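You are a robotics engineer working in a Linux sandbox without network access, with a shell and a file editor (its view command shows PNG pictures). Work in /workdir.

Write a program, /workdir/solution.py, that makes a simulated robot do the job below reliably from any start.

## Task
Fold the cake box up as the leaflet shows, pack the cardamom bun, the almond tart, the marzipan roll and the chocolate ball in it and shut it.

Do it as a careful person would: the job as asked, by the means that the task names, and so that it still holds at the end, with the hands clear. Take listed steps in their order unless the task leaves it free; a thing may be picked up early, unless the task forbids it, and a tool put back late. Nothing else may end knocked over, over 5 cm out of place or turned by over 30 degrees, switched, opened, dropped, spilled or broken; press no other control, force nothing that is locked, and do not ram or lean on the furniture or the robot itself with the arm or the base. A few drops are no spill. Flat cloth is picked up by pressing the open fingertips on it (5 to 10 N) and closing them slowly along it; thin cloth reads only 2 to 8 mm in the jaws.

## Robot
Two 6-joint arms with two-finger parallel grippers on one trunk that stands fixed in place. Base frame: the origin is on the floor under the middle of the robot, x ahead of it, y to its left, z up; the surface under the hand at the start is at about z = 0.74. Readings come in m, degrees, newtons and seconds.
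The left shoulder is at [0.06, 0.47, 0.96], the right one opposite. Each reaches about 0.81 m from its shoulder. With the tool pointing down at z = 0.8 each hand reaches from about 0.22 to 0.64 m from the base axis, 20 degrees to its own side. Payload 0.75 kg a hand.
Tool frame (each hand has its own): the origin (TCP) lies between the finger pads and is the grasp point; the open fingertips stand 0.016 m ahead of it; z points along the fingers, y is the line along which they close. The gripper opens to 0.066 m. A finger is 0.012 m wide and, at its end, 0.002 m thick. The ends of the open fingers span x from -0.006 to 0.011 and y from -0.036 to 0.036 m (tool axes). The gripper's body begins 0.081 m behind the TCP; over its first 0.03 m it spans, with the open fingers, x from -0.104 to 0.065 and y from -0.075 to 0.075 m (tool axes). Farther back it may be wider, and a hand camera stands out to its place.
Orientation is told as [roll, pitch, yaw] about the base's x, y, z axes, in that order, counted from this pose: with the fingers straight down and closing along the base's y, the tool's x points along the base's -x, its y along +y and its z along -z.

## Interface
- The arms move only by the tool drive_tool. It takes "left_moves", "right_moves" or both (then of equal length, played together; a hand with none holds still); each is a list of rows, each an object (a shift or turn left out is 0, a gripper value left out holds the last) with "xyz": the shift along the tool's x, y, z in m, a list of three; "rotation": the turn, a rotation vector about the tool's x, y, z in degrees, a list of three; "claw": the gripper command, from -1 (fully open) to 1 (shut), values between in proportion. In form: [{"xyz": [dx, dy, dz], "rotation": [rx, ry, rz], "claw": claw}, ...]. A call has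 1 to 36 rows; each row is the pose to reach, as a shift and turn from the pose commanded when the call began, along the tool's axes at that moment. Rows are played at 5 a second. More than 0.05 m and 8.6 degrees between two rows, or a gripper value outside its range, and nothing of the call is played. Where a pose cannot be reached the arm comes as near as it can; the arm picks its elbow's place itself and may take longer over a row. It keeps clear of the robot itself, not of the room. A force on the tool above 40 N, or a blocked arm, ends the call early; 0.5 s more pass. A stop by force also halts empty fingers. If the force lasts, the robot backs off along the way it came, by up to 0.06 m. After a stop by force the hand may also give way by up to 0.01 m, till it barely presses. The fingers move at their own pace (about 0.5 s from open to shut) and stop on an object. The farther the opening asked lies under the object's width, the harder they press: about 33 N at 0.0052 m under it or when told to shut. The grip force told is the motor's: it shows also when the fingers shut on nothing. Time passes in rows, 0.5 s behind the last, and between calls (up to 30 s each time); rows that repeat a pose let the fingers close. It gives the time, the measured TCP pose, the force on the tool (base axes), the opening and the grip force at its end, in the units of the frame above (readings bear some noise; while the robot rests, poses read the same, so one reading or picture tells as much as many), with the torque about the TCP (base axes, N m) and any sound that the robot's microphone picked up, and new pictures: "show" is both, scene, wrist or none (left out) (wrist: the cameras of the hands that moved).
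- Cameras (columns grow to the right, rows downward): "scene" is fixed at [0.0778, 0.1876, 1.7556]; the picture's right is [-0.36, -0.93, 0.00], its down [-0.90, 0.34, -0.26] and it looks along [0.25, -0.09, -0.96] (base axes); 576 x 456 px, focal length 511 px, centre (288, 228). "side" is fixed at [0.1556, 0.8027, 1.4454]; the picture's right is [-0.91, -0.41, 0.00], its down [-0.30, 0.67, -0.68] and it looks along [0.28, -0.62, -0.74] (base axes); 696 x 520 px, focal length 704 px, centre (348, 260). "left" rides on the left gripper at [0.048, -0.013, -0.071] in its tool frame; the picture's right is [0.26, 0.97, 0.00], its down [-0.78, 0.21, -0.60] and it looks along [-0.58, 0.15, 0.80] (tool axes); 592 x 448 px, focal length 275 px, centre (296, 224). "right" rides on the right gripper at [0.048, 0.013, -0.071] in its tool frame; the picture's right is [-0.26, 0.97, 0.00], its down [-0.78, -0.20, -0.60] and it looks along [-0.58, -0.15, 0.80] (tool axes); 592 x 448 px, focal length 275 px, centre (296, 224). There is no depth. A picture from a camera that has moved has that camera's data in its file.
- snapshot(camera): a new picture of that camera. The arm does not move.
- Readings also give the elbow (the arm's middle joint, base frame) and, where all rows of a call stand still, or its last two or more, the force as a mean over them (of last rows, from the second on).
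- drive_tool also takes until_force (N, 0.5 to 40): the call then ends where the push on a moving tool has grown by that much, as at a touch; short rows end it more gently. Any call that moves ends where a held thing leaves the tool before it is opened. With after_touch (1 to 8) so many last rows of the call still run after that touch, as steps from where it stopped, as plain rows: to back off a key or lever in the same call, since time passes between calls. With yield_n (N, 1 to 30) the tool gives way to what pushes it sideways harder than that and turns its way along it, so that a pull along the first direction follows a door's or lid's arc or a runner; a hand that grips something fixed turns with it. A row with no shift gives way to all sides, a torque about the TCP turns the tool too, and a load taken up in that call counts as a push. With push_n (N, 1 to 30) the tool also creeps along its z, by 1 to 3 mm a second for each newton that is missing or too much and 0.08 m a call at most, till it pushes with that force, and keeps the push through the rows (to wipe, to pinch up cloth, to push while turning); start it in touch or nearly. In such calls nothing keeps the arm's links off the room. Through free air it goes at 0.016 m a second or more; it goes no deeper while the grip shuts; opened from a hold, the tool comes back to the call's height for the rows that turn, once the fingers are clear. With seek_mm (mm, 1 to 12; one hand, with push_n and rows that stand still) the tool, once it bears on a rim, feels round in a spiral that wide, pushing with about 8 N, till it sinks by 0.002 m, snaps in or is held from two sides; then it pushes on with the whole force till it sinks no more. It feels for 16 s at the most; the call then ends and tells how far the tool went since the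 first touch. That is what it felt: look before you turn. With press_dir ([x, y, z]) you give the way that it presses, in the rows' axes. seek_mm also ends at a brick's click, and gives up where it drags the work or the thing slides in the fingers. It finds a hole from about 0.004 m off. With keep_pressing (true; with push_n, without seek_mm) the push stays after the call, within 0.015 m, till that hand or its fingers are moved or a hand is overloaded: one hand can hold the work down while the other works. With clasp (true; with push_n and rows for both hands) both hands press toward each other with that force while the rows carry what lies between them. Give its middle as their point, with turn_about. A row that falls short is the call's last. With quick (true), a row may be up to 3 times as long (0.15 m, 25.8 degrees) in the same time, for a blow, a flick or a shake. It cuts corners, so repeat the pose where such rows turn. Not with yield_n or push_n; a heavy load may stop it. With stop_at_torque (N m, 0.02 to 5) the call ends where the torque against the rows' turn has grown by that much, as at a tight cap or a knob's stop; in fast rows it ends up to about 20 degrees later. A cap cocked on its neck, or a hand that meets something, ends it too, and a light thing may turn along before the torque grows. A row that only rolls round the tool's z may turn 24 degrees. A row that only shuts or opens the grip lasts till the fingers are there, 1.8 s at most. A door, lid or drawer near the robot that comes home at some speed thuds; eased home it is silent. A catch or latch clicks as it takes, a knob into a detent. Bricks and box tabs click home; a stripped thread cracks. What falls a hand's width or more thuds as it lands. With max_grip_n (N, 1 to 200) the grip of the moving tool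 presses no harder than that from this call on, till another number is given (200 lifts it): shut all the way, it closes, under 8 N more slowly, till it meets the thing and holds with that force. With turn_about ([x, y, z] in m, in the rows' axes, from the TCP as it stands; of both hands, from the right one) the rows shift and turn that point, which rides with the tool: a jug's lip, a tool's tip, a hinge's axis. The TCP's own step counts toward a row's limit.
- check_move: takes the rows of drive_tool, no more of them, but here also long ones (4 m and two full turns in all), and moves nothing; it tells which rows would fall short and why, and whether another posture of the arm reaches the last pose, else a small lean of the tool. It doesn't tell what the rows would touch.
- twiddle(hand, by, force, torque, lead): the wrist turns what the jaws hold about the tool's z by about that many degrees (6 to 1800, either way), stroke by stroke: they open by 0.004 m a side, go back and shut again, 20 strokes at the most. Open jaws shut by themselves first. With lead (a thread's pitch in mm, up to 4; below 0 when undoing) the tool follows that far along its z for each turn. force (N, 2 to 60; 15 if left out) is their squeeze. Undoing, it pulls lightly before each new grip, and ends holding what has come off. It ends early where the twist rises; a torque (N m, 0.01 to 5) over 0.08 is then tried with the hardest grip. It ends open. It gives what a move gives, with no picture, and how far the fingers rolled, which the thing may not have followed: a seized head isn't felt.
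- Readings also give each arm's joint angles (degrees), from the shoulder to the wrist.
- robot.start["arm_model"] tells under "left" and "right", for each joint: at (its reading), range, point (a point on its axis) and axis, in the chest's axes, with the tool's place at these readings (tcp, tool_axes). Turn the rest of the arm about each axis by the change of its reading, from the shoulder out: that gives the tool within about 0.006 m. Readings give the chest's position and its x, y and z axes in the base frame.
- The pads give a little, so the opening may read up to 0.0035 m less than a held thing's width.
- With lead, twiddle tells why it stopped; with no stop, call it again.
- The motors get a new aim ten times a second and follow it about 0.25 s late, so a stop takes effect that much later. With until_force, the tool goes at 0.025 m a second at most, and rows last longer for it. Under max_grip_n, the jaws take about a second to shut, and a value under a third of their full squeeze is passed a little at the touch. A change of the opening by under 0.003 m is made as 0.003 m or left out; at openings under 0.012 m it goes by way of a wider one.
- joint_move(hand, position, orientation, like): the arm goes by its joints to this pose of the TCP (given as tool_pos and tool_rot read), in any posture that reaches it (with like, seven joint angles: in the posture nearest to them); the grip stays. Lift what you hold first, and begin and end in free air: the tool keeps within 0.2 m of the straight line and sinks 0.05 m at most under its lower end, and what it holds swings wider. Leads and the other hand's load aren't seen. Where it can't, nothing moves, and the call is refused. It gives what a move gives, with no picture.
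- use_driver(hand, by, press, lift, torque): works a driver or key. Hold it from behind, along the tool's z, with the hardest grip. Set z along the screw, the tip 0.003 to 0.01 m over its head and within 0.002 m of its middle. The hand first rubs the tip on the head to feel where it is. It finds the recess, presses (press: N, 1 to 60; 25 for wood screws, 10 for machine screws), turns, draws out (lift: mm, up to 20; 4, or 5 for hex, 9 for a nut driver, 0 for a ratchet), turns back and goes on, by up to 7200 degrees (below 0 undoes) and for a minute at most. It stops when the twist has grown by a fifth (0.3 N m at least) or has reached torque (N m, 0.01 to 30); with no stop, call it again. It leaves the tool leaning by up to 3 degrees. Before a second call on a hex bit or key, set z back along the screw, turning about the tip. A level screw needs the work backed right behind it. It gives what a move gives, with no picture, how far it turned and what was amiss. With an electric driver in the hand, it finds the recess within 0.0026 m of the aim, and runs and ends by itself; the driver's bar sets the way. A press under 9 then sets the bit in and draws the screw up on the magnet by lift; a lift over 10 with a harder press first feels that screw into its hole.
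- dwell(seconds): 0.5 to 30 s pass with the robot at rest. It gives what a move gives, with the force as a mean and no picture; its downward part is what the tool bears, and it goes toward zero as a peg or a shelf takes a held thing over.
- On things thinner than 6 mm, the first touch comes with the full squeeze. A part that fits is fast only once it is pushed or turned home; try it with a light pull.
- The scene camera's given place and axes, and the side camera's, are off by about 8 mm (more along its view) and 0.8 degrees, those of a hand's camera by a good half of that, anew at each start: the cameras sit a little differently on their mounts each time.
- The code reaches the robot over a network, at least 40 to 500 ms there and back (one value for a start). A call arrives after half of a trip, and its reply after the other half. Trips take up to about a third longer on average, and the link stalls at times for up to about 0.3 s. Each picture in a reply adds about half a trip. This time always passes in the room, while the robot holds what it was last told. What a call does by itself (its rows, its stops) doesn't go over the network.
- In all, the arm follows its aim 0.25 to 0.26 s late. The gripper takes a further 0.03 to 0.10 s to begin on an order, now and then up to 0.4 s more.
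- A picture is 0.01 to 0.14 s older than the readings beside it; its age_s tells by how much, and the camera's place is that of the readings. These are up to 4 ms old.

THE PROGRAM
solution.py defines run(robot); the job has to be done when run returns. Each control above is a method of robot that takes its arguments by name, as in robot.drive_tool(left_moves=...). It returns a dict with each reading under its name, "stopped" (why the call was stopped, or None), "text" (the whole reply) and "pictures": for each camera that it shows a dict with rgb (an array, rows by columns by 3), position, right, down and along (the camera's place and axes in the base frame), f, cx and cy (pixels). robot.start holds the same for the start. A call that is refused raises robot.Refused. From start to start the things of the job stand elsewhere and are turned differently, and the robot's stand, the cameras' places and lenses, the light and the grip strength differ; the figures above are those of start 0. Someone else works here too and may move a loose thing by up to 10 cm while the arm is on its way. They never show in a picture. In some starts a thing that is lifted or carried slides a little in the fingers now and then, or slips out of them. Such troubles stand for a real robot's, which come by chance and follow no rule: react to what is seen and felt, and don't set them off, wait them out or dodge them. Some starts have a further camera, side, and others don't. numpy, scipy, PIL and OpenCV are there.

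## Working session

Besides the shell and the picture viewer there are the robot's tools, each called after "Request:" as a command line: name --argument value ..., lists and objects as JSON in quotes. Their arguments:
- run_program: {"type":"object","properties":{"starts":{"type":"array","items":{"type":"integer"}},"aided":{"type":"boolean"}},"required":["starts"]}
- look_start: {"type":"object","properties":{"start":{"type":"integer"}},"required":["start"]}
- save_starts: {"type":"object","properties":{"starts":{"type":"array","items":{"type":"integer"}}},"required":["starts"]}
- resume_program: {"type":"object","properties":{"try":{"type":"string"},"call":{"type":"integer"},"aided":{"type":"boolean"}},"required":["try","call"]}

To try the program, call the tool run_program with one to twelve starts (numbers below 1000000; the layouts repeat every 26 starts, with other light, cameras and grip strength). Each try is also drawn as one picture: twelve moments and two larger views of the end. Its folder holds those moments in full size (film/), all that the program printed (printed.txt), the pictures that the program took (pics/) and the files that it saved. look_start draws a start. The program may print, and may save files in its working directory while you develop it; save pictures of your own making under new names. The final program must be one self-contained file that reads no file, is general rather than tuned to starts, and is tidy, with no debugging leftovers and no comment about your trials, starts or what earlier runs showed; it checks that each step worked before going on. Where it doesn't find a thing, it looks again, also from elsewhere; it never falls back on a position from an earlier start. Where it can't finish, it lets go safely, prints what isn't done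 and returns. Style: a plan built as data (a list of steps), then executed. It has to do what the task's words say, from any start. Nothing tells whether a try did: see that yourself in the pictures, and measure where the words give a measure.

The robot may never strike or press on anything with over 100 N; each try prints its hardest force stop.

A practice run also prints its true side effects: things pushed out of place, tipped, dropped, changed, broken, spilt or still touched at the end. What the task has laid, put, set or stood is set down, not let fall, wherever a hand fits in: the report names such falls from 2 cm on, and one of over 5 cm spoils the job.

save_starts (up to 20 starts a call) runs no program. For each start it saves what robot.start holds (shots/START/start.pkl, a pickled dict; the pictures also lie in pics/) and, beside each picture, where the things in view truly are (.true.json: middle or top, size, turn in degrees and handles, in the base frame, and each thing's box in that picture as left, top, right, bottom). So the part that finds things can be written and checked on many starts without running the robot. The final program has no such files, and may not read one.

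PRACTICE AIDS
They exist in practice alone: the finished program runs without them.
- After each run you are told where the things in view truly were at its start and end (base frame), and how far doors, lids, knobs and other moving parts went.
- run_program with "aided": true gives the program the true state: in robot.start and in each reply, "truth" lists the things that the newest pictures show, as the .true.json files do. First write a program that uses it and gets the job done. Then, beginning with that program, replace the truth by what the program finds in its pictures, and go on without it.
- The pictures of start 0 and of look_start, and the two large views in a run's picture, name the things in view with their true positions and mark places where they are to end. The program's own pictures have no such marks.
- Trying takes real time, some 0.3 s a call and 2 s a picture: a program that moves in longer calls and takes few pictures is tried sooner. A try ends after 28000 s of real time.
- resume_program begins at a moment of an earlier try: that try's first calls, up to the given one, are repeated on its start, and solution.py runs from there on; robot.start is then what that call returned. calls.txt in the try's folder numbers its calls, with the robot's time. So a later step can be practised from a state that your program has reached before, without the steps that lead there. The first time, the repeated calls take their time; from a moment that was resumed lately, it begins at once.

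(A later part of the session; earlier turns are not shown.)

Request:
run_program --starts '[234,237,238,239,240,242,246,247,252,254,257,258]' --aided false

```text
start 234: the program ran to its end; ended at 2046 s after 2109 calls; force stops 17, the hardest at 54 N; side effects: none; picture: runs/088_start234/film.png
truly, at the start (base frame, m): cake box middle [0.313, 0.167, 0.741], turned -15.0 degrees; cardamom bun middle [0.471, -0.09, 0.757], turned -157.0 degrees; cake box inside top [0.313, 0.169, 0.743], turned -15.0 degrees; almond tart middle [0.43, -0.207, 0.757], turned -73.0 degrees; marzipan roll middle [0.51, -0.175, 0.756], turned -62.0 degrees; chocolate ball middle [0.393, -0.12, 0.759], turned -157.0 degrees; cake tray middle [0.452, -0.149, 0.745], turned -157.0 degrees; cake box front wall middle [0.286, 0.068, 0.741], turned to -0.0 degrees (shut 90.0, open 0.0); cake box right side middle [0.427, 0.136, 0.741], turned to -0.0 degrees (shut 90.0, open 0.0); cake box wall top middle [0.278, 0.039, 0.741], turned to -0.0 degrees (shut 90.0, open 0.0); cake box right front ear middle [0.4, 0.037, 0.741], turned to -0.0 degrees (shut 90.0, open 0.0); cake box inner wall middle [0.27, 0.01, 0.741], turned to -0.0 degrees (shut 90.0, open 0.0); cake box back wall middle [0.34, 0.267, 0.741], turned to -0.0 degrees (shut 90.0, open 0.0); cake box left side middle [0.199, 0.198, 0.741], turned to -0.0 degrees (shut 90.0, open 0.0); cake box left front ear middle [0.172, 0.099, 0.741], turned to -0.0 degrees (shut 90.0, open 0.0); cake box right back ear middle [0.453, 0.235, 0.741], turned to 0.0 degrees (shut 90.0, open 0.0)
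truly, at the end (base frame, m): cake box middle [0.339, 0.119, 0.741], turned -5.0 degrees; cardamom bun middle [0.366, 0.149, 0.756], turned -151.0 degrees; cake box inside top [0.34, 0.12, 0.743], turned -5.0 degrees; almond tart middle [0.315, 0.105, 0.756], turned -101.0 degrees; marzipan roll middle [0.391, 0.099, 0.755], turned -121.0 degrees; chocolate ball middle [0.297, 0.165, 0.758], turned -155.0 degrees; cake box left back ear middle [0.284, 0.195, 0.768], turned to 94.2 degrees (shut 90.0, open 0.0); cake box back wall middle [0.347, 0.196, 0.768], turned to 88.3 degrees (shut 90.0, open 0.0); cake box right back ear middle [0.408, 0.184, 0.768], turned to 92.7 degrees (shut 90.0, open 0.0); cake tray middle [0.456, -0.154, 0.745], turned -159.0 degrees; cake box lid middle [0.34, 0.125, 0.791], turned to 94.2 degrees (shut 90.0, open 0.0); cake box left lid wing middle [0.254, 0.131, 0.771], turned to 92.4 degrees (shut 90.0, open 0.0); cake box left side middle [0.248, 0.127, 0.768], turned to 89.8 degrees (shut 90.0, open 0.0); cake box right lid wing middle [0.425, 0.115, 0.771], turned to 93.5 degrees (shut 90.0, open 0.0); cake box leaflet middle [0.651, 0.287, 0.873], turned -87.0 degrees; cake box right side middle [0.431, 0.11, 0.768], turned to 89.8 degrees (shut 90.0, open 0.0)
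truly, parts that move: cake box front wall turns from 90 (shut) to 0 (open) degrees: -0 at the start, -0.1 to 91.8 on the way, 89.5 at the end; cake box right side turns from 90 (shut) to 0 (open) degrees: -0 at the start, -0 to 155.4 on the way, 89.8 at the end; cake box wall top turns from 90 (shut) to 0 (open) degrees: -0 at the start, -0.1 to 97.2 on the way, 85 at the end; cake box right front ear turns from 90 (shut) to 0 (open) degrees: -0 at the start, -60 to 140.5 on the way, 89.6 at the end; cake box inner wall turns from 90 (shut) to 0 (open) degrees: -0 at the start, -0.3 to 108.6 on the way, 95.4 at the end; cake box back wall turns from 90 (shut) to 0 (open) degrees: -0 at the start, -1.3 to 91 on the way, 88.3 at the end; cake box left side turns from 90 (shut) to 0 (open) degrees: -0 at the start, -0 to 145.1 on the way, 89.8 at the end; cake box left front ear turns from 90 (shut) to 0 (open) degrees: -0 at the start, -24.7 to 150 on the way, 89.6 at the end
The box is folded, packed and shut.

start 237: the program ran to its end; ended at 2875 s after 2227 calls; force stops 18, the hardest at 54 N; side effects: none; picture: runs/088_start237/film.png
truly, at the start (base frame, m): cake box middle [0.373, 0.099, 0.741], turned -2.0 degrees; cardamom bun middle [0.399, -0.226, 0.757], turned -41.0 degrees; cake box inside top [0.373, 0.101, 0.743], turned -2.0 degrees; almond tart middle [0.522, -0.211, 0.757], turned 43.0 degrees; marzipan roll middle [0.457, -0.153, 0.756], turned 54.0 degrees; chocolate ball middle [0.459, -0.283, 0.759], turned -41.0 degrees; cake tray middle [0.46, -0.217, 0.745], turned -41.0 degrees; cake box left side middle [0.255, 0.103, 0.741], turned to -0.0 degrees (shut 90.0, open 0.0); cake box front wall middle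 [0.37, -0.004, 0.741], turned to -0.0 degrees (shut 90.0, open 0.0); cake box wall top middle [0.369, -0.034, 0.741], turned to -0.0 degrees (shut 90.0, open 0.0); cake box left front ear middle [0.252, 0.0, 0.741], turned to -0.0 degrees (shut 90.0, open 0.0); cake box back wall middle [0.376, 0.203, 0.741], turned to -0.0 degrees (shut 90.0, open 0.0); cake box inner wall middle [0.368, -0.063, 0.741], turned to -0.0 degrees (shut 90.0, open 0.0); cake box right side middle [0.491, 0.096, 0.741], turned to -0.0 degrees (shut 90.0, open 0.0); cake box left back ear middle [0.258, 0.205, 0.741], turned to 0.0 degrees (shut 90.0, open 0.0); cake box right front ear middle [0.488, -0.006, 0.741], turned to -0.0 degrees (shut 90.0, open 0.0)
truly, at the end (base frame, m): cake box middle [0.339, 0.114, 0.741], turned -5.0 degrees; cardamom bun middle [0.366, 0.143, 0.756], turned 11.0 degrees; cake box inside top [0.339, 0.115, 0.743], turned -5.0 degrees; almond tart middle [0.313, 0.103, 0.756], turned 77.0 degrees; marzipan roll middle [0.389, 0.095, 0.755], turned 59.0 degrees; chocolate ball middle [0.299, 0.16, 0.758], turned -24.0 degrees; cake box left back ear middle [0.284, 0.191, 0.768], turned to 93.5 degrees (shut 90.0, open 0.0); cake tray middle [0.46, -0.217, 0.745], turned -41.0 degrees; cake box back wall middle [0.347, 0.191, 0.768], turned to 88.2 degrees (shut 90.0, open 0.0); cake box right back ear middle [0.408, 0.179, 0.768], turned to 93.5 degrees (shut 90.0, open 0.0); cake box lid middle [0.34, 0.12, 0.792], turned to 94.1 degrees (shut 90.0, open 0.0); cake box left lid wing middle [0.254, 0.126, 0.771], turned to 91.7 degrees (shut 90.0, open 0.0); cake box left side middle [0.248, 0.122, 0.768], turned to 90.2 degrees (shut 90.0, open 0.0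); cake box right lid wing middle [0.426, 0.11, 0.771], turned to 91.7 degrees (shut 90.0, open 0.0); cake box right side middle [0.43, 0.105, 0.768], turned to 90.1 degrees (shut 90.0, open 0.0); cake box wall top middle [0.332, 0.041, 0.795], turned to 83.6 degrees (shut 90.0, open 0.0)
truly, parts that move: cake box left side turns from 90 (shut) to 0 (open) degrees: -0 at the start, -0 to 152.2 on the way, 90.2 at the end; cake box front wall turns from 90 (shut) to 0 (open) degrees: -0 at the start, -0.9 to 90.6 on the way, 89.6 at the end; cake box wall top turns from 90 (shut) to 0 (open) degrees: -0 at the start, -0.1 to 97.9 on the way, 83.6 at the end; cake box left front ear turns from 90 (shut) to 0 (open) degrees: -0 at the start, -50.1 to 148.7 on the way, 89.6 at the end; cake box back wall turns from 90 (shut) to 0 (open) degrees: -0 at the start, -1.5 to 90.9 on the way, 88.2 at the end; cake box inner wall turns from 90 (shut) to 0 (open) degrees: -0 at the start, -0 to 109.9 on the way, 96.8 at the end; cake box right side turns from 90 (shut) to 0 (open) degrees: -0 at the start, -0 to 152.6 on the way, 90.1 at the end; cake box left back ear turns from 90 (shut) to 0 (open) degrees: 0 at the start, -50 to 168.1 on the way, 93.5 at the end
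The box is folded, packed and shut.

start 238: the program ran to its end; ended at 2177 s after 2170 calls; force stops 10, the hardest at 45 N; side effects: none; picture: runs/088_start238/film.png
truly, at the start (base frame, m): cake box middle [0.289, 0.186, 0.741], turned 15.0 degrees; cardamom bun middle [0.424, -0.248, 0.757], turned 22.0 degrees; cake box inside top [0.289, 0.188, 0.743], turned 15.0 degrees; almond tart middle [0.467, -0.132, 0.757], turned 106.0 degrees; marzipan roll middle [0.386, -0.163, 0.756], turned 117.0 degrees; chocolate ball middle [0.502, -0.22, 0.759], turned 22.0 degrees; cake box front wall middle [0.316, 0.086, 0.741], turned to -0.0 degrees (shut 90.0, open 0.0); cake box wall top middle [0.324, 0.057, 0.741], turned to -0.0 degrees (shut 90.0, open 0.0); cake box inner wall middle [0.331, 0.029, 0.741], turned to -0.0 degrees (shut 90.0, open 0.0); cake box right front ear middle [0.43, 0.117, 0.741], turned to -0.0 degrees (shut 90.0, open 0.0); cake box right side middle [0.404, 0.216, 0.741], turned to -0.0 degrees (shut 90.0, open 0.0); cake box left front ear middle [0.202, 0.057, 0.741], turned to -0.0 degrees (shut 90.0, open 0.0); cake box left side middle [0.175, 0.156, 0.741], turned to -0.0 degrees (shut 90.0, open 0.0); cake tray middle [0.444, -0.19, 0.745], turned 22.0 degrees; cake box back wall middle [0.263, 0.286, 0.741], turned to -0.0 degrees (shut 90.0, open 0.0); cake box right back ear middle [0.377, 0.316, 0.741], turned to 0.0 degrees (shut 90.0, open 0.0)
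truly, at the end (base frame, m): cake box middle [0.345, 0.116, 0.741], turned -6.0 degrees; cardamom bun middle [0.369, 0.144, 0.756], turned 76.0 degrees; cake box inside top [0.345, 0.118, 0.743], turned -6.0 degrees; almond tart middle [0.321, 0.102, 0.756], turned 79.0 degrees; marzipan roll middle [0.392, 0.095, 0.755], turned 59.0 degrees; chocolate ball middle [0.301, 0.161, 0.758], turned 57.0 degrees; cake box back wall middle [0.353, 0.193, 0.768], turned to 88.1 degrees (shut 90.0, open 0.0); cake tray middle [0.444, -0.19, 0.745], turned 22.0 degrees; cake box right back ear middle [0.414, 0.181, 0.768], turned to 92.5 degrees (shut 90.0, open 0.0); cake box lid middle [0.345, 0.123, 0.791], turned to 94.4 degrees (shut 90.0, open 0.0); cake box left lid wing middle [0.259, 0.13, 0.771], turned to 92.1 degrees (shut 90.0, open 0.0); cake box left side middle [0.254, 0.126, 0.768], turned to 89.8 degrees (shut 90.0, open 0.0); cake box right lid wing middle [0.431, 0.112, 0.771], turned to 92.4 degrees (shut 90.0, open 0.0); cake box right side middle [0.436, 0.107, 0.768], turned to 90.0 degrees (shut 90.0, open 0.0); cake box wall top middle [0.337, 0.043, 0.795], turned to 89.1 degrees (shut 90.0, open 0.0); cake box lid flap middle [0.338, 0.051, 0.766], turned to 84.1 degrees (shut 90.0, open 0.0)
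truly, parts that move: cake box front wall turns from 90 (shut) to 0 (open) degrees: -0 at the start, -0.1 to 90.8 on the way, 89.5 at the end; cake box wall top turns from 90 (shut) to 0 (open) degrees: -0 at the start, -0.1 to 97.7 on the way, 89.1 at the end; cake box inner wall turns from 90 (shut) to 0 (open) degrees: -0 at the start, -0.3 to 109.1 on the way, 91.3 at the end; cake box right front ear turns from 90 (shut) to 0 (open) degrees: -0 at the start, -44 to 142.5 on the way, 89.6 at the end; cake box right side turns from 90 (shut) to 0 (open) degrees: -0 at the start, -0 to 150.7 on the way, 90 at the end; cake box left front ear turns from 90 (shut) to 0 (open) degrees: -0 at the start, -29.7 to 147.4 on the way, 89.6 at the end; cake box left side turns from 90 (shut) to 0 (open) degrees: -0 at the start, -0 to 147.3 on the way, 89.8 at the end; cake box back wall turns from 90 (shut) to 0 (open) degrees: -0 at the start, -1.1 to 91.1 on the way, 88.1 at the end
The box is folded, packed and shut.

start 239: the program ran to its end; ended at 2542 s after 2306 calls; force stops 18, the hardest at 49 N; side effects: none; picture: runs/088_start239/film.png
truly, at the start (base frame, m): cake box middle [0.344, 0.155, 0.741], turned 11.0 degrees; cardamom bun middle [0.414, -0.102, 0.757], turned -127.0 degrees; cake box inside top [0.343, 0.156, 0.743], turned 11.0 degrees; almond tart middle [0.439, -0.224, 0.757], turned -43.0 degrees; marzipan roll middle [0.491, -0.155, 0.756], turned -32.0 degrees; chocolate ball middle [0.362, -0.167, 0.759], turned -127.0 degrees; cake tray middle [0.428, -0.163, 0.745], turned -127.0 degrees; cake box left front ear middle [0.248, 0.031, 0.741], turned to -0.0 degrees (shut 90.0, open 0.0); cake box left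 side middle [0.228, 0.131, 0.741], turned to 0.0 degrees (shut 90.0, open 0.0); cake box front wall middle [0.364, 0.053, 0.741], turned to -0.0 degrees (shut 90.0, open 0.0); cake box wall top middle [0.37, 0.024, 0.741], turned to -0.0 degrees (shut 90.0, open 0.0); cake box inner wall middle [0.376, -0.005, 0.741], turned to -0.0 degrees (shut 90.0, open 0.0); cake box left back ear middle [0.208, 0.232, 0.741], turned to 0.0 degrees (shut 90.0, open 0.0); cake box back wall middle [0.323, 0.256, 0.741], turned to -0.0 degrees (shut 90.0, open 0.0); cake box right front ear middle [0.48, 0.078, 0.741], turned to -0.0 degrees (shut 90.0, open 0.0); cake box right side middle [0.459, 0.178, 0.741], turned to -0.0 degrees (shut 90.0, open 0.0)
truly, at the end (base frame, m): cake box middle [0.314, -0.115, 0.749], turned 13.0 degrees; cardamom bun middle [0.317, -0.057, 0.762], turned -71.0 degrees; cake box inside top [0.314, -0.113, 0.751], turned 13.0 degrees; almond tart middle [0.281, -0.09, 0.761], turned -84.0 degrees; marzipan roll middle [0.357, -0.063, 0.763], turned 62.0 degrees; chocolate ball middle [0.246, -0.068, 0.76], turned -106.0 degrees; cake box wall top middle [0.336, -0.221, 0.799], turned to 55.5 degrees (shut 90.0, open 0.0); cake box inner wall middle [0.33, -0.196, 0.811], turned to 51.2 degrees (shut 90.0, open 0.0); cake box left front ear middle [0.265, -0.202, 0.78], turned to 84.4 degrees (shut 90.0, open 0.0); cake box front wall middle [0.333, -0.206, 0.775], turned to 49.6 degrees (shut 90.0, open 0.0); cake box right front ear middle [0.391, -0.174, 0.784], turned to 85.1 degrees (shut 90.0, open 0.0); cake box left side middle [0.221, -0.135, 0.772], turned to 84.0 degrees (shut 90.0, open 0.0); cake tray middle [0.431, -0.17, 0.745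], turned -128.0 degrees; cake box right side middle [0.403, -0.094, 0.78], turned to 87.6 degrees (shut 90.0, open 0.0); cake box lid flap middle [0.277, 0.019, 0.922], turned to 82.9 degrees (shut 90.0, open 0.0); cake box left lid wing middle [0.2, -0.017, 0.85], turned to 93.8 degrees (shut 90.0, open 0.0)
truly, parts that move: cake box left front ear turns from 90 (shut) to 0 (open) degrees: -0 at the start, -22.2 to 148.6 on the way, 84.4 at the end; cake box left side turns from 90 (shut) to 0 (open) degrees: 0 at the start, 0 to 144.2 on the way, 84 at the end; cake box front wall turns from 90 (shut) to 0 (open) degrees: -0 at the start, -0.1 to 91.7 on the way, 49.6 at the end; cake box wall top turns from 90 (shut) to 0 (open) degrees: -0 at the start, -0.1 to 97.9 on the way, 55.5 at the end; cake box inner wall turns from 90 (shut) to 0 (open) degrees: -0 at the start, -0.2 to 109.3 on the way, 51.2 at the end; cake box left back ear turns from 90 (shut) to 0 (open) degrees: 0 at the start, -22.1 to 165.5 on the way, 81.2 at the end; cake box back wall turns from 90 (shut) to 0 (open) degrees: -0 at the start, -1.1 to 91 on the way, 39 at the end; cake box right front ear turns from 90 (shut) to 0 (open) degrees: -0 at the start, -46.9 to 141.7 on the way, 85.1 at the end
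Could not shut the lid: the box has been moved.
Not done: shut the lid

start 240: the program ran to its end; ended at 2223 s after 1984 calls; force stops 9, the hardest at 45 N; side effects: none; picture: runs/088_start240/film.png
truly, at the start (base frame, m): cake box middle [0.418, 0.093, 0.741], turned 12.0 degrees; cardamom bun middle [0.453, -0.172, 0.757], turned -106.0 degrees; cake box inside top [0.418, 0.094, 0.743], turned 12.0 degrees; almond tart middle [0.517, -0.277, 0.757], turned -22.0 degrees; marzipan roll middle [0.543, -0.195, 0.756], turned -11.0 degrees; chocolate ball middle [0.426, -0.251, 0.759], turned -106.0 degrees; cake box left side middle [0.303, 0.069, 0.741], turned to 0.0 degrees (shut 90.0, open 0.0); cake box left front ear middle [0.324, -0.032, 0.741], turned to -0.0 degrees (shut 90.0, open 0.0); cake box front wall middle [0.439, -0.009, 0.741], turned to -0.0 degrees (shut 90.0, open 0.0); cake box left back ear middle [0.282, 0.169, 0.741], turned to 0.0 degrees (shut 90.0, open 0.0); cake box wall top middle [0.445, -0.038, 0.741], turned to -0.0 degrees (shut 90.0, open 0.0); cake box back wall middle [0.398, 0.194, 0.741], turned to -0.0 degrees (shut 90.0, open 0.0); cake tray middle [0.486, -0.224, 0.745], turned -106.0 degrees; cake box inner wall middle [0.451, -0.067, 0.741], turned to -0.0 degrees (shut 90.0, open 0.0); cake box right side middle [0.534, 0.117, 0.741], turned to -0.0 degrees (shut 90.0, open 0.0); cake box right front ear middle [0.555, 0.016, 0.741], turned to -0.0 degrees (shut 90.0, open 0.0)
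truly, at the end (base frame, m): cake box middle [0.339, 0.116, 0.741], turned -4.0 degrees; cardamom bun middle [0.361, 0.148, 0.756], turned -67.0 degrees; cake box inside top [0.339, 0.118, 0.743], turned -4.0 degrees; almond tart middle [0.314, 0.107, 0.756], turned 74.0 degrees; marzipan roll middle [0.388, 0.098, 0.755], turned 60.0 degrees; chocolate ball middle [0.298, 0.159, 0.758], turned -86.0 degrees; cake box left back ear middle [0.282, 0.193, 0.768], turned to 91.4 degrees (shut 90.0, open 0.0); cake box back wall middle [0.345, 0.194, 0.768], turned to 87.9 degrees (shut 90.0, open 0.0); cake tray middle [0.486, -0.224, 0.745], turned -106.0 degrees; cake box right back ear middle [0.407, 0.184, 0.768], turned to 91.4 degrees (shut 90.0, open 0.0); cake box lid middle [0.34, 0.123, 0.791], turned to 94.5 degrees (shut 90.0, open 0.0); cake box left lid wing middle [0.254, 0.127, 0.771], turned to 92.3 degrees (shut 90.0, open 0.0); cake box left side middle [0.248, 0.123, 0.768], turned to 90.0 degrees (shut 90.0, open 0.0); cake box right lid wing middle [0.426, 0.115, 0.771], turned to 92.0 degrees (shut 90.0, open 0.0); cake box right side middle [0.43, 0.11, 0.768], turned to 89.9 degrees (shut 90.0, open 0.0); cake box wall top middle [0.334, 0.043, 0.794], turned to 90.6 degrees (shut 90.0, open 0.0)
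truly, parts that move: cake box left side turns from 90 (shut) to 0 (open) degrees: 0 at the start, 0 to 149.6 on the way, 90 at the end; cake box left front ear turns from 90 (shut) to 0 (open) degrees: -0 at the start, -39.4 to 149.5 on the way, 89.6 at the end; cake box front wall turns from 90 (shut) to 0 (open) degrees: -0 at the start, -0.1 to 90.6 on the way, 89.5 at the end; cake box left back ear turns from 90 (shut) to 0 (open) degrees: 0 at the start, -39.3 to 165.4 on the way, 91.4 at the end; cake box wall top turns from 90 (shut) to 0 (open) degrees: -0 at the start, -0.1 to 97.8 on the way, 90.6 at the end; cake box back wall turns from 90 (shut) to 0 (open) degrees: -0 at the start, -1.4 to 91 on the way, 87.9 at the end; cake box inner wall turns from 90 (shut) to 0 (open) degrees: -0 at the start, -0.1 to 109.8 on the way, 88.7 at the end; cake box right side turns from 90 (shut) to 0 (open) degrees: -0 at the start, -0 to 148.7 on the way, 89.9 at the end
The box is folded, packed and shut.

start 242: the program ran to its end; ended at 2195 s after 2300 calls; force stops 17, the hardest at 53 N; side effects: none; picture: runs/088_start242/film.png
truly, at the start (base frame, m): cake box middle [0.25, 0.158, 0.741], turned 34.0 degrees; cardamom bun middle [0.334, -0.184, 0.757], turned -96.0 degrees; cake box inside top [0.249, 0.159, 0.743], turned 34.0 degrees; almond tart middle [0.417, -0.276, 0.757], turned -12.0 degrees; marzipan roll middle [0.427, -0.19, 0.756], turned -1.0 degrees; chocolate ball middle [0.323, -0.267, 0.759], turned -96.0 degrees; cake box wall top middle [0.324, 0.047, 0.741], turned to -0.0 degrees (shut 90.0, open 0.0); cake box front wall middle [0.308, 0.072, 0.741], turned to -0.0 degrees (shut 90.0, open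 0.0); cake box inner wall middle [0.341, 0.023, 0.741], turned to -0.0 degrees (shut 90.0, open 0.0); cake box right front ear middle [0.405, 0.138, 0.741], turned to -0.0 degrees (shut 90.0, open 0.0); cake box right side middle [0.348, 0.224, 0.741], turned to -0.0 degrees (shut 90.0, open 0.0); cake box left front ear middle [0.209, 0.007, 0.741], turned to -0.0 degrees (shut 90.0, open 0.0); cake tray middle [0.377, -0.229, 0.745], turned -96.0 degrees; cake box left side middle [0.152, 0.092, 0.741], turned to 0.0 degrees (shut 90.0, open 0.0); cake box leaflet middle [0.603, 0.189, 0.873], turned -88.0 degrees; cake box back wall middle [0.192, 0.243, 0.741], turned to -0.0 degrees (shut 90.0, open 0.0)
truly, at the end (base frame, m): cake box middle [0.342, 0.116, 0.741], turned -5.0 degrees; cardamom bun middle [0.365, 0.146, 0.756], turned -43.0 degrees; cake box inside top [0.342, 0.118, 0.743], turned -5.0 degrees; almond tart middle [0.317, 0.1, 0.756], turned -102.0 degrees; marzipan roll middle [0.39, 0.098, 0.755], turned 60.0 degrees; chocolate ball middle [0.299, 0.159, 0.758], turned -105.0 degrees; cake tray middle [0.377, -0.229, 0.745], turned -96.0 degrees; cake box back wall middle [0.349, 0.193, 0.768], turned to 88.1 degrees (shut 90.0, open 0.0); cake box right back ear middle [0.41, 0.182, 0.768], turned to 93.0 degrees (shut 90.0, open 0.0); cake box lid middle [0.343, 0.123, 0.791], turned to 94.4 degrees (shut 90.0, open 0.0); cake box left lid wing middle [0.256, 0.128, 0.771], turned to 89.4 degrees (shut 90.0, open 0.0); cake box left side middle [0.251, 0.124, 0.768], turned to 89.9 degrees (shut 90.0, open 0.0); cake box right lid wing middle [0.428, 0.113, 0.771], turned to 94.1 degrees (shut 90.0, open 0.0); cake box right side middle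 [0.434, 0.108, 0.768], turned to 89.8 degrees (shut 90.0, open 0.0); cake box wall top middle [0.336, 0.043, 0.795], turned to 83.1 degrees (shut 90.0, open 0.0); cake box lid flap middle [0.337, 0.05, 0.766], turned to 84.1 degrees (shut 90.0, open 0.0)
truly, parts that move: cake box wall top turns from 90 (shut) to 0 (open) degrees: -0 at the start, -0.2 to 97.9 on the way, 83.1 at the end; cake box front wall turns from 90 (shut) to 0 (open) degrees: -0 at the start, -0.1 to 90.9 on the way, 89.6 at the end; cake box inner wall turns from 90 (shut) to 0 (open) degrees: -0 at the start, -0.3 to 109.2 on the way, 97.3 at the end; cake box right front ear turns from 90 (shut) to 0 (open) degrees: -0 at the start, -35.9 to 142.8 on the way, 89.6 at the end; cake box right side turns from 90 (shut) to 0 (open) degrees: -0 at the start, -0 to 148.9 on the way, 89.8 at the end; cake box left front ear turns from 90 (shut) to 0 (open) degrees: -0 at the start, -33.9 to 148.9 on the way, 89.6 at the end; cake box left side turns from 90 (shut) to 0 (open) degrees: 0 at the start, 0 to 149.7 on the way, 89.9 at the end; cake box back wall turns from 90 (shut) to 0 (open) degrees: -0 at the start, -1.1 to 91.1 on the way, 88.1 at the end
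The box is folded, packed and shut.

start 246: the program ran to its end; ended at 1856 s after 1648 calls; force stops 11, the hardest at 47 N; side effects: none; picture: runs/088_start246/film.png
truly, at the start (base frame, m): cake box middle [0.292, 0.198, 0.741], turned 27.0 degrees; cardamom bun middle [0.425, -0.267, 0.757], turned 18.0 degrees; cake box inside top [0.291, 0.2, 0.743], turned 27.0 degrees; almond tart middle [0.476, -0.154, 0.757], turned 102.0 degrees; marzipan roll middle [0.394, -0.179, 0.756], turned 113.0 degrees; chocolate ball middle [0.505, -0.245, 0.759], turned 18.0 degrees; cake box front wall middle [0.339, 0.107, 0.741], turned to -0.0 degrees (shut 90.0, open 0.0); cake box wall top middle [0.353, 0.08, 0.741], turned to -0.0 degrees (shut 90.0, open 0.0); cake box inner wall middle [0.366, 0.054, 0.741], turned to -0.0 degrees (shut 90.0, open 0.0); cake box left front ear middle [0.234, 0.053, 0.741], turned to -0.0 degrees (shut 90.0, open 0.0); cake box right front ear middle [0.444, 0.161, 0.741], turned to -0.0 degrees (shut 90.0, open 0.0); cake box left side middle [0.187, 0.144, 0.741], turned to 0.0 degrees (shut 90.0, open 0.0); cake box right side middle [0.397, 0.253, 0.741], turned to -0.0 degrees (shut 90.0, open 0.0); cake box back wall middle [0.245, 0.29, 0.741], turned to -0.0 degrees (shut 90.0, open 0.0); cake box right back ear middle [0.35, 0.344, 0.741], turned to 0.0 degrees (shut 90.0, open 0.0); cake box leaflet middle [0.639, 0.211, 0.873], turned -81.0 degrees
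truly, at the end (base frame, m): cake box middle [0.339, 0.112, 0.741], turned -5.0 degrees; cardamom bun middle [0.364, 0.142, 0.756], turned 85.0 degrees; cake box inside top [0.339, 0.114, 0.743], turned -5.0 degrees; almond tart middle [0.315, 0.099, 0.756], turned 81.0 degrees; marzipan roll middle [0.388, 0.092, 0.755], turned 60.0 degrees; chocolate ball middle [0.295, 0.157, 0.758], turned 54.0 degrees; cake tray middle [0.449, -0.21, 0.745], turned 18.0 degrees; cake box back wall middle [0.346, 0.189, 0.768], turned to 88.4 degrees (shut 90.0, open 0.0); cake box right back ear middle [0.407, 0.177, 0.768], turned to 94.2 degrees (shut 90.0, open 0.0); cake box lid middle [0.34, 0.118, 0.792], turned to 93.9 degrees (shut 90.0, open 0.0); cake box left lid wing middle [0.254, 0.124, 0.771], turned to 93.7 degrees (shut 90.0, open 0.0); cake box left side middle [0.248, 0.12, 0.768], turned to 89.8 degrees (shut 90.0, open 0.0); cake box right lid wing middle [0.427, 0.108, 0.771], turned to 88.2 degrees (shut 90.0, open 0.0); cake box right side middle [0.43, 0.104, 0.768], turned to 89.8 degrees (shut 90.0, open 0.0); cake box leaflet middle [0.646, 0.209, 0.873], turned -83.0 degrees; cake box wall top middle [0.332, 0.039, 0.795], turned to 83.8 degrees (shut 90.0, open 0.0)
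truly, parts that move: cake box front wall turns from 90 (shut) to 0 (open) degrees: -0 at the start, -0.1 to 90.6 on the way, 89.5 at the end; cake box wall top turns from 90 (shut) to 0 (open) degrees: -0 at the start, -0.1 to 97.8 on the way, 83.8 at the end; cake box inner wall turns from 90 (shut) to 0 (open) degrees: -0 at the start, -0.2 to 109.4 on the way, 96.2 at the end; cake box left front ear turns from 90 (shut) to 0 (open) degrees: -0 at the start, -37.7 to 148.7 on the way, 89.6 at the end; cake box right front ear turns from 90 (shut) to 0 (open) degrees: -0 at the start, -48.8 to 144.3 on the way, 89.6 at the end; cake box left side turns from 90 (shut) to 0 (open) degrees: 0 at the start, 0 to 149.2 on the way, 89.8 at the end; cake box right side turns from 90 (shut) to 0 (open) degrees: -0 at the start, -0 to 152 on the way, 89.8 at the end; cake box back wall turns from 90 (shut) to 0 (open) degrees: -0 at the start, -1.1 to 91 on the way, 88.4 at the end
The box is folded, packed and shut.

start 247: the program ran to its end; ended at 1536 s after 1618 calls; force stops 12, the hardest at 47 N; side effects: none; picture: runs/088_start247/film.png
truly, at the start (base frame, m): cake box middle [0.285, 0.204, 0.741], turned 21.0 degrees; cardamom bun middle [0.377, -0.101, 0.757], turned -104.0 degrees; cake box inside top [0.285, 0.206, 0.743], turned 21.0 degrees; almond tart middle [0.446, -0.203, 0.757], turned -20.0 degrees; marzipan roll middle [0.468, -0.12, 0.756], turned -9.0 degrees; chocolate ball middle [0.354, -0.18, 0.759], turned -104.0 degrees; cake box right front ear middle [0.432, 0.152, 0.741], turned to -0.0 degrees (shut 90.0, open 0.0); cake box right side middle [0.395, 0.247, 0.741], turned to -0.0 degrees (shut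 90.0, open 0.0); cake box front wall middle [0.323, 0.108, 0.741], turned to -0.0 degrees (shut 90.0, open 0.0); cake box wall top middle [0.334, 0.08, 0.741], turned to -0.0 degrees (shut 90.0, open 0.0); cake box inner wall middle [0.344, 0.053, 0.741], turned to -0.0 degrees (shut 90.0, open 0.0); cake box right back ear middle [0.358, 0.343, 0.741], turned to 0.0 degrees (shut 90.0, open 0.0); cake box back wall middle [0.248, 0.3, 0.741], turned to -0.0 degrees (shut 90.0, open 0.0); cake box left front ear middle [0.213, 0.066, 0.741], turned to -0.0 degrees (shut 90.0, open 0.0); cake box left side middle [0.175, 0.161, 0.741], turned to -0.0 degrees (shut 90.0, open 0.0); cake box leaflet middle [0.651, 0.103, 0.873], turned -90.0 degrees
truly, at the end (base frame, m): cake box middle [0.345, 0.11, 0.741], turned -5.0 degrees; cardamom bun middle [0.371, 0.14, 0.756], turned -79.0 degrees; cake box inside top [0.346, 0.112, 0.743], turned -5.0 degrees; almond tart middle [0.322, 0.097, 0.756], turned 74.0 degrees; marzipan roll middle [0.392, 0.09, 0.755], turned 60.0 degrees; chocolate ball middle [0.303, 0.156, 0.758], turned -98.0 degrees; cake box back wall middle [0.353, 0.187, 0.768], turned to 88.3 degrees (shut 90.0, open 0.0); cake tray middle [0.414, -0.154, 0.745], turned -103.0 degrees; cake box right back ear middle [0.414, 0.175, 0.768], turned to 94.1 degrees (shut 90.0, open 0.0); cake box lid middle [0.346, 0.117, 0.792], turned to 94.1 degrees (shut 90.0, open 0.0); cake box left lid wing middle [0.259, 0.123, 0.771], turned to 88.9 degrees (shut 90.0, open 0.0); cake box left side middle [0.254, 0.119, 0.768], turned to 89.8 degrees (shut 90.0, open 0.0); cake box right lid wing middle [0.432, 0.106, 0.771], turned to 90.6 degrees (shut 90.0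, open 0.0); cake box right side middle [0.437, 0.102, 0.768], turned to 89.8 degrees (shut 90.0, open 0.0); cake box wall top middle [0.338, 0.037, 0.795], turned to 83.8 degrees (shut 90.0, open 0.0); cake box front wall middle [0.338, 0.034, 0.768], turned to 89.6 degrees (shut 90.0, open 0.0)
truly, parts that move: cake box right front ear turns from 90 (shut) to 0 (open) degrees: -0 at the start, -27.9 to 144.2 on the way, 89.6 at the end; cake box right side turns from 90 (shut) to 0 (open) degrees: -0 at the start, -0 to 146.7 on the way, 89.8 at the end; cake box front wall turns from 90 (shut) to 0 (open) degrees: -0 at the start, -0.1 to 90.9 on the way, 89.6 at the end; cake box wall top turns from 90 (shut) to 0 (open) degrees: -0 at the start, -0.1 to 97 on the way, 83.8 at the end; cake box inner wall turns from 90 (shut) to 0 (open) degrees: -0 at the start, -0 to 109.3 on the way, 96.6 at the end; cake box right back ear turns from 90 (shut) to 0 (open) degrees: 0 at the start, -27.9 to 171.3 on the way, 94.1 at the end; cake box back wall turns from 90 (shut) to 0 (open) degrees: -0 at the start, -1.3 to 91 on the way, 88.3 at the end; cake box left front ear turns from 90 (shut) to 0 (open) degrees: -0 at the start, -47 to 149.1 on the way, 89.6 at the end
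The box is folded, packed and shut.

start 252: the program ran to its end; ended at 9870 s after 9299 calls; force stops 45, the hardest at 60 N; side effects: none; picture: runs/088_start252/film.png
truly, at the start (base frame, m): cake box middle [0.305, 0.243, 0.741], turned 20.0 degrees; cardamom bun middle [0.441, -0.22, 0.757], turned 50.0 degrees; cake box inside top [0.304, 0.245, 0.743], turned 20.0 degrees; almond tart middle [0.423, -0.098, 0.757], turned 134.0 degrees; marzipan roll middle [0.367, -0.163, 0.756], turned 145.0 degrees; chocolate ball middle [0.496, -0.158, 0.759], turned 50.0 degrees; cake box front wall middle [0.34, 0.146, 0.741], turned to -0.0 degrees (shut 90.0, open 0.0); cake box wall top middle [0.35, 0.118, 0.741], turned to -0.0 degrees (shut 90.0, open 0.0); cake box right front ear middle [0.451, 0.187, 0.741], turned to -0.0 degrees (shut 90.0, open 0.0); cake tray middle [0.43, -0.159, 0.745], turned 50.0 degrees; cake box right side middle [0.416, 0.283, 0.741], turned to -0.0 degrees (shut 90.0, open 0.0); cake box inner wall middle [0.36, 0.09, 0.741], turned to -0.0 degrees (shut 90.0, open 0.0); cake box leaflet middle [0.617, 0.242, 0.873], turned -106.0 degrees; cake box left front ear middle [0.229, 0.107, 0.741], turned to -0.0 degrees (shut 90.0, open 0.0); cake box left side middle [0.194, 0.203, 0.741], turned to -0.0 degrees (shut 90.0, open 0.0); cake box back wall middle [0.27, 0.34, 0.741], turned to -0.0 degrees (shut 90.0, open 0.0)
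truly, at the end (base frame, m): cake box middle [0.328, 0.101, 0.742], turned 4.0 degrees; cardamom bun middle [0.444, -0.244, 0.757], turned 42.0 degrees; cake box inside top [0.328, 0.102, 0.743], turned 4.0 degrees; almond tart middle [0.443, -0.118, 0.757], turned 128.0 degrees; marzipan roll middle [0.38, -0.177, 0.756], turned 136.0 degrees; chocolate ball middle [0.508, -0.191, 0.759], turned 43.0 degrees; cake box lid flap middle [0.31, 0.387, 0.758], turned to 50.0 degrees (shut 90.0, open 0.0); cake box left lid wing middle [0.229, 0.299, 0.762], turned to 92.6 degrees (shut 90.0, open 0.0); cake box right lid wing middle [0.401, 0.31, 0.762], turned to 92.8 degrees (shut 90.0, open 0.0); cake box lid middle [0.315, 0.302, 0.742], turned to -0.1 degrees (shut 90.0, open 0.0); cake tray middle [0.445, -0.186, 0.745], turned 39.0 degrees; cake box back wall middle [0.321, 0.204, 0.742], turned to 0.1 degrees (shut 90.0, open 0.0); cake box left back ear middle [0.26, 0.176, 0.768], turned to 78.1 degrees (shut 90.0, open 0.0); cake box right back ear middle [0.385, 0.182, 0.768], turned to 81.2 degrees (shut 90.0, open 0.0); cake box wall top middle [0.335, -0.009, 0.786], turned to 35.4 degrees (shut 90.0, open 0.0); cake box left side middle [0.237, 0.095, 0.768], turned to 90.8 degrees (shut 90.0, open 0.0)
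truly, parts that move: cake box front wall turns from 90 (shut) to 0 (open) degrees: -0 at the start, -0.5 to 93.2 on the way, 51 at the end; cake box wall top turns from 90 (shut) to 0 (open) degrees: -0 at the start, -2.2 to 63.2 on the way, 35.4 at the end; cake box right front ear turns from 90 (shut) to 0 (open) degrees: -0 at the start, -46.7 to 142.7 on the way, 86.9 at the end; cake box right side turns from 90 (shut) to 0 (open) degrees: -0 at the start, -0 to 152 on the way, 89.5 at the end; cake box inner wall turns from 90 (shut) to 0 (open) degrees: -0 at the start, -0.3 to 133.1 on the way, 76.6 at the end; cake box left front ear turns from 90 (shut) to 0 (open) degrees: -0 at the start, -57.9 to 150.5 on the way, 88 at the end; cake box left side turns from 90 (shut) to 0 (open) degrees: -0 at the start, -0 to 154.8 on the way, 90.8 at the end; cake box back wall turns from 90 (shut) to 0 (open) degrees: -0 at the start, -0.6 to 2 on the way, 0.1 at the end
Could not roll the inner wall over and click it home: it did not stay.
Not done: roll the inner wall over and click it home; set the back ears square; raise the back wall and lid; pack the cardamom bun; pack the almond tart; pack the marzipan roll; pack the chocolate ball; shut the lid

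start 254: the program ran to its end; ended at 2173 s after 2174 calls; force stops 23, the hardest at 54 N; side effects: none; picture: runs/088_start254/film.png
truly, at the start (base frame, m): cake box middle [0.445, 0.101, 0.741], turned -2.0 degrees; cardamom bun middle [0.516, -0.186, 0.757], turned 178.0 degrees; cake box inside top [0.445, 0.103, 0.743], turned -2.0 degrees; almond tart middle [0.429, -0.275, 0.757], turned -98.0 degrees; marzipan roll middle [0.516, -0.279, 0.756], turned -87.0 degrees; chocolate ball middle [0.433, -0.18, 0.759], turned 178.0 degrees; cake box left front ear middle [0.324, 0.002, 0.741], turned to -0.0 degrees (shut 90.0, open 0.0); cake box left side middle [0.327, 0.104, 0.741], turned to -0.0 degrees (shut 90.0, open 0.0); cake tray middle [0.474, -0.232, 0.745], turned 178.0 degrees; cake box inner wall middle [0.44, -0.062, 0.741], turned to -0.0 degrees (shut 90.0, open 0.0); cake box front wall middle [0.442, -0.002, 0.741], turned to -0.0 degrees (shut 90.0, open 0.0); cake box wall top middle [0.441, -0.032, 0.741], turned to -0.0 degrees (shut 90.0, open 0.0); cake box left back ear middle [0.33, 0.207, 0.741], turned to 0.0 degrees (shut 90.0, open 0.0); cake box back wall middle [0.448, 0.204, 0.741], turned to -0.0 degrees (shut 90.0, open 0.0); cake box right front ear middle [0.56, -0.005, 0.741], turned to -0.0 degrees (shut 90.0, open 0.0); cake box left lid wing middle [0.344, 0.309, 0.741], turned to 0.0 degrees (shut 90.0, open 0.0)
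truly, at the end (base frame, m): cake box middle [0.356, 0.109, 0.741], turned -6.0 degrees; cardamom bun middle [0.385, 0.14, 0.756], turned -157.0 degrees; cake box inside top [0.356, 0.111, 0.743], turned -6.0 degrees; almond tart middle [0.334, 0.097, 0.756], turned -100.0 degrees; marzipan roll middle [0.409, 0.09, 0.755], turned -121.0 degrees; chocolate ball middle [0.316, 0.156, 0.758], turned -162.0 degrees; cake box left back ear middle [0.301, 0.188, 0.768], turned to 91.2 degrees (shut 90.0, open 0.0); cake box back wall middle [0.364, 0.186, 0.768], turned to 88.3 degrees (shut 90.0, open 0.0); cake tray middle [0.474, -0.232, 0.745], turned 178.0 degrees; cake box right back ear middle [0.425, 0.174, 0.768], turned to 94.6 degrees (shut 90.0, open 0.0); cake box lid middle [0.357, 0.116, 0.791], turned to 94.1 degrees (shut 90.0, open 0.0); cake box left lid wing middle [0.27, 0.122, 0.771], turned to 88.6 degrees (shut 90.0, open 0.0); cake box left side middle [0.265, 0.118, 0.768], turned to 89.7 degrees (shut 90.0, open 0.0); cake box right lid wing middle [0.442, 0.105, 0.771], turned to 93.9 degrees (shut 90.0, open 0.0); cake box right side middle [0.447, 0.1, 0.768], turned to 89.8 degrees (shut 90.0, open 0.0); cake box wall top middle [0.349, 0.036, 0.795], turned to 87.3 degrees (shut 90.0, open 0.0)
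truly, parts that move: cake box left front ear turns from 90 (shut) to 0 (open) degrees: -0 at the start, -32.8 to 151.9 on the way, 89.6 at the end; cake box left side turns from 90 (shut) to 0 (open) degrees: -0 at the start, -0 to 148 on the way, 89.7 at the end; cake box inner wall turns from 90 (shut) to 0 (open) degrees: -0 at the start, -0 to 109.3 on the way, 93.1 at the end; cake box front wall turns from 90 (shut) to 0 (open) degrees: -0 at the start, -0.1 to 91 on the way, 89.5 at the end; cake box wall top turns from 90 (shut) to 0 (open) degrees: -0 at the start, -0.1 to 98.1 on the way, 87.3 at the end; cake box left back ear turns from 90 (shut) to 0 (open) degrees: 0 at the start, -32.8 to 165.3 on the way, 91.2 at the end; cake box back wall turns from 90 (shut) to 0 (open) degrees: -0 at the start, -1.1 to 90.9 on the way, 88.3 at the end; cake box right front ear turns from 90 (shut) to 0 (open) degrees: -0 at the start, -41.2 to 145.8 on the way, 89.6 at the end
The box is folded, packed and shut.

start 257: the program ran to its end; ended at 2265 s after 2166 calls; force stops 22, the hardest at 50 N; side effects: none; picture: runs/088_start257/film.png
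truly, at the start (base frame, m): cake box middle [0.448, 0.181, 0.741], turned 2.0 degrees; cardamom bun middle [0.414, -0.101, 0.757], turned 160.0 degrees; cake box inside top [0.448, 0.183, 0.743], turned 2.0 degrees; almond tart middle [0.305, -0.16, 0.757], turned -116.0 degrees; marzipan roll middle [0.386, -0.19, 0.756], turned -105.0 degrees; chocolate ball middle [0.337, -0.07, 0.759], turned 160.0 degrees; cake tray middle [0.361, -0.132, 0.745], turned 160.0 degrees; cake box left side middle [0.33, 0.177, 0.741], turned to -0.0 degrees (shut 90.0, open 0.0); cake box left front ear middle [0.333, 0.075, 0.741], turned to -0.0 degrees (shut 90.0, open 0.0); cake box left back ear middle [0.326, 0.28, 0.741], turned to 0.0 degrees (shut 90.0, open 0.0); cake box front wall middle [0.451, 0.078, 0.741], turned to -0.0 degrees (shut 90.0, open 0.0); cake box wall top middle [0.452, 0.048, 0.741], turned to -0.0 degrees (shut 90.0, open 0.0); cake box back wall middle [0.444, 0.284, 0.741], turned to -0.0 degrees (shut 90.0, open 0.0); cake box inner wall middle [0.453, 0.019, 0.741], turned to -0.0 degrees (shut 90.0, open 0.0); cake box left lid wing middle [0.334, 0.382, 0.741], turned to 0.0 degrees (shut 90.0, open 0.0); cake box right side middle [0.566, 0.185, 0.741], turned to -0.0 degrees (shut 90.0, open 0.0)
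truly, at the end (base frame, m): cake box middle [0.335, 0.104, 0.742], turned -5.0 degrees; cardamom bun middle [0.414, -0.104, 0.757], turned 161.0 degrees; cake box inside top [0.335, 0.106, 0.743], turned -5.0 degrees; almond tart middle [0.306, -0.164, 0.757], turned -115.0 degrees; marzipan roll middle [0.388, -0.193, 0.756], turned -104.0 degrees; chocolate ball middle [0.337, -0.074, 0.759], turned 161.0 degrees; cake box lid flap middle [0.362, 0.387, 0.76], turned to 56.9 degrees (shut 90.0, open 0.0); cake box left lid wing middle [0.269, 0.316, 0.762], turned to 92.4 degrees (shut 90.0, open 0.0); cake box lid middle [0.354, 0.304, 0.741], turned to 0.0 degrees (shut 90.0, open 0.0); cake box right lid wing middle [0.441, 0.299, 0.762], turned to 90.3 degrees (shut 90.0, open 0.0); cake box left back ear middle [0.279, 0.187, 0.77], turned to 81.1 degrees (shut 90.0, open 0.0); cake box back wall middle [0.345, 0.207, 0.741], turned to -0.0 degrees (shut 90.0, open 0.0); cake tray middle [0.361, -0.135, 0.745], turned 161.0 degrees; cake box right back ear middle [0.406, 0.175, 0.769], turned to 81.1 degrees (shut 90.0, open 0.0); cake box left side middle [0.242, 0.113, 0.768], turned to 86.4 degrees (shut 90.0, open 0.0); cake box wall top middle [0.325, -0.005, 0.787], turned to 33.9 degrees (shut 90.0, open 0.0)
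truly, parts that move: cake box left side turns from 90 (shut) to 0 (open) degrees: -0 at the start, -0 to 146.5 on the way, 86.4 at the end; cake box left front ear turns from 90 (shut) to 0 (open) degrees: -0 at the start, -27.9 to 149.3 on the way, 85.1 at the end; cake box left back ear turns from 90 (shut) to 0 (open) degrees: 0 at the start, -27.9 to 144.5 on the way, 81.1 at the end; cake box front wall turns from 90 (shut) to 0 (open) degrees: -0 at the start, -0.1 to 91.8 on the way, 51.6 at the end; cake box wall top turns from 90 (shut) to 0 (open) degrees: -0 at the start, -0.1 to 63 on the way, 33.9 at the end; cake box back wall turns from 90 (shut) to 0 (open) degrees: -0 at the start, -0.4 to 1.5 on the way, -0 at the end; cake box inner wall turns from 90 (shut) to 0 (open) degrees: -0 at the start, -0.2 to 122.3 on the way, 72.5 at the end; cake box left lid wing turns from 90 (shut) to 0 (open) degrees: 0 at the start, 0 to 158.2 on the way, 92.4 at the end
Could not roll the inner wall over and click it home: it did not stay.
Not done: roll the inner wall over and click it home; set the back ears square; raise the back wall and lid; pack the cardamom bun; pack the almond tart; pack the marzipan roll; pack the chocolate ball; shut the lid

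start 258: the program ran to its end; ended at 2235 s after 1885 calls; force stops 14, the hardest at 57 N; side effects: none; picture: runs/088_start258/film.png
truly, at the start (base frame, m): cake box middle [0.418, 0.211, 0.741], turned -3.0 degrees; cardamom bun middle [0.446, -0.154, 0.757], turned 175.0 degrees; cake box inside top [0.418, 0.213, 0.743], turned -3.0 degrees; almond tart middle [0.355, -0.238, 0.757], turned -101.0 degrees; marzipan roll middle [0.441, -0.246, 0.756], turned -90.0 degrees; chocolate ball middle [0.363, -0.143, 0.759], turned 175.0 degrees; cake tray middle [0.402, -0.197, 0.745], turned 175.0 degrees; cake box left front ear middle [0.294, 0.115, 0.741], turned to -0.0 degrees (shut 90.0, open 0.0); cake box front wall middle [0.412, 0.108, 0.741], turned to -0.0 degrees (shut 90.0, open 0.0); cake box wall top middle [0.41, 0.078, 0.741], turned to -0.0 degrees (shut 90.0, open 0.0); cake box inner wall middle [0.409, 0.049, 0.741], turned to -0.0 degrees (shut 90.0, open 0.0); cake box left side middle [0.3, 0.218, 0.741], turned to -0.0 degrees (shut 90.0, open 0.0); cake box right front ear middle [0.53, 0.102, 0.741], turned to -0.0 degrees (shut 90.0, open 0.0); cake box left back ear middle [0.306, 0.32, 0.741], turned to 0.0 degrees (shut 90.0, open 0.0); cake box right side middle [0.536, 0.205, 0.741], turned to -0.0 degrees (shut 90.0, open 0.0); cake box back wall middle [0.423, 0.314, 0.741], turned to -0.0 degrees (shut 90.0, open 0.0)
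truly, at the end (base frame, m): cake box middle [0.341, 0.11, 0.741], turned -6.0 degrees; cardamom bun middle [0.367, 0.139, 0.756], turned -162.0 degrees; cake box inside top [0.341, 0.112, 0.743], turned -6.0 degrees; almond tart middle [0.316, 0.099, 0.756], turned -102.0 degrees; marzipan roll middle [0.391, 0.093, 0.755], turned -121.0 degrees; chocolate ball middle [0.296, 0.156, 0.758], turned -179.0 degrees; cake tray middle [0.402, -0.197, 0.745], turned 175.0 degrees; cake box left back ear middle [0.286, 0.189, 0.768], turned to 91.3 degrees (shut 90.0, open 0.0); cake box back wall middle [0.349, 0.188, 0.768], turned to 88.0 degrees (shut 90.0, open 0.0); cake box right back ear middle [0.41, 0.176, 0.768], turned to 91.7 degrees (shut 90.0, open 0.0); cake box lid middle [0.342, 0.117, 0.792], turned to 94.4 degrees (shut 90.0, open 0.0); cake box left lid wing middle [0.254, 0.124, 0.771], turned to 88.1 degrees (shut 90.0, open 0.0); cake box left side middle [0.25, 0.12, 0.768], turned to 90.0 degrees (shut 90.0, open 0.0); cake box right lid wing middle [0.427, 0.106, 0.771], turned to 93.4 degrees (shut 90.0, open 0.0); cake box right side middle [0.432, 0.101, 0.768], turned to 90.1 degrees (shut 90.0, open 0.0); cake box wall top middle [0.333, 0.037, 0.795], turned to 84.7 degrees (shut 90.0, open 0.0)
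truly, parts that move: cake box left front ear turns from 90 (shut) to 0 (open) degrees: -0 at the start, -36 to 150 on the way, 89.6 at the end; cake box front wall turns from 90 (shut) to 0 (open) degrees: -0 at the start, -0.1 to 90.6 on the way, 89.5 at the end; cake box wall top turns from 90 (shut) to 0 (open) degrees: -0 at the start, -0.1 to 97.9 on the way, 84.7 at the end; cake box inner wall turns from 90 (shut) to 0 (open) degrees: -0 at the start, -0 to 109.2 on the way, 95.7 at the end; cake box left side turns from 90 (shut) to 0 (open) degrees: -0 at the start, -0 to 148.7 on the way, 90 at the end; cake box right front ear turns from 90 (shut) to 0 (open) degrees: -0 at the start, -40.7 to 145.8 on the way, 89.6 at the end; cake box left back ear turns from 90 (shut) to 0 (open) degrees: 0 at the start, -35.9 to 168.3 on the way, 91.3 at the end; cake box right side turns from 90 (shut) to 0 (open) degrees: -0 at the start, -0 to 149.9 on the way, 90.1 at the end
The box is folded, packed and shut.
```

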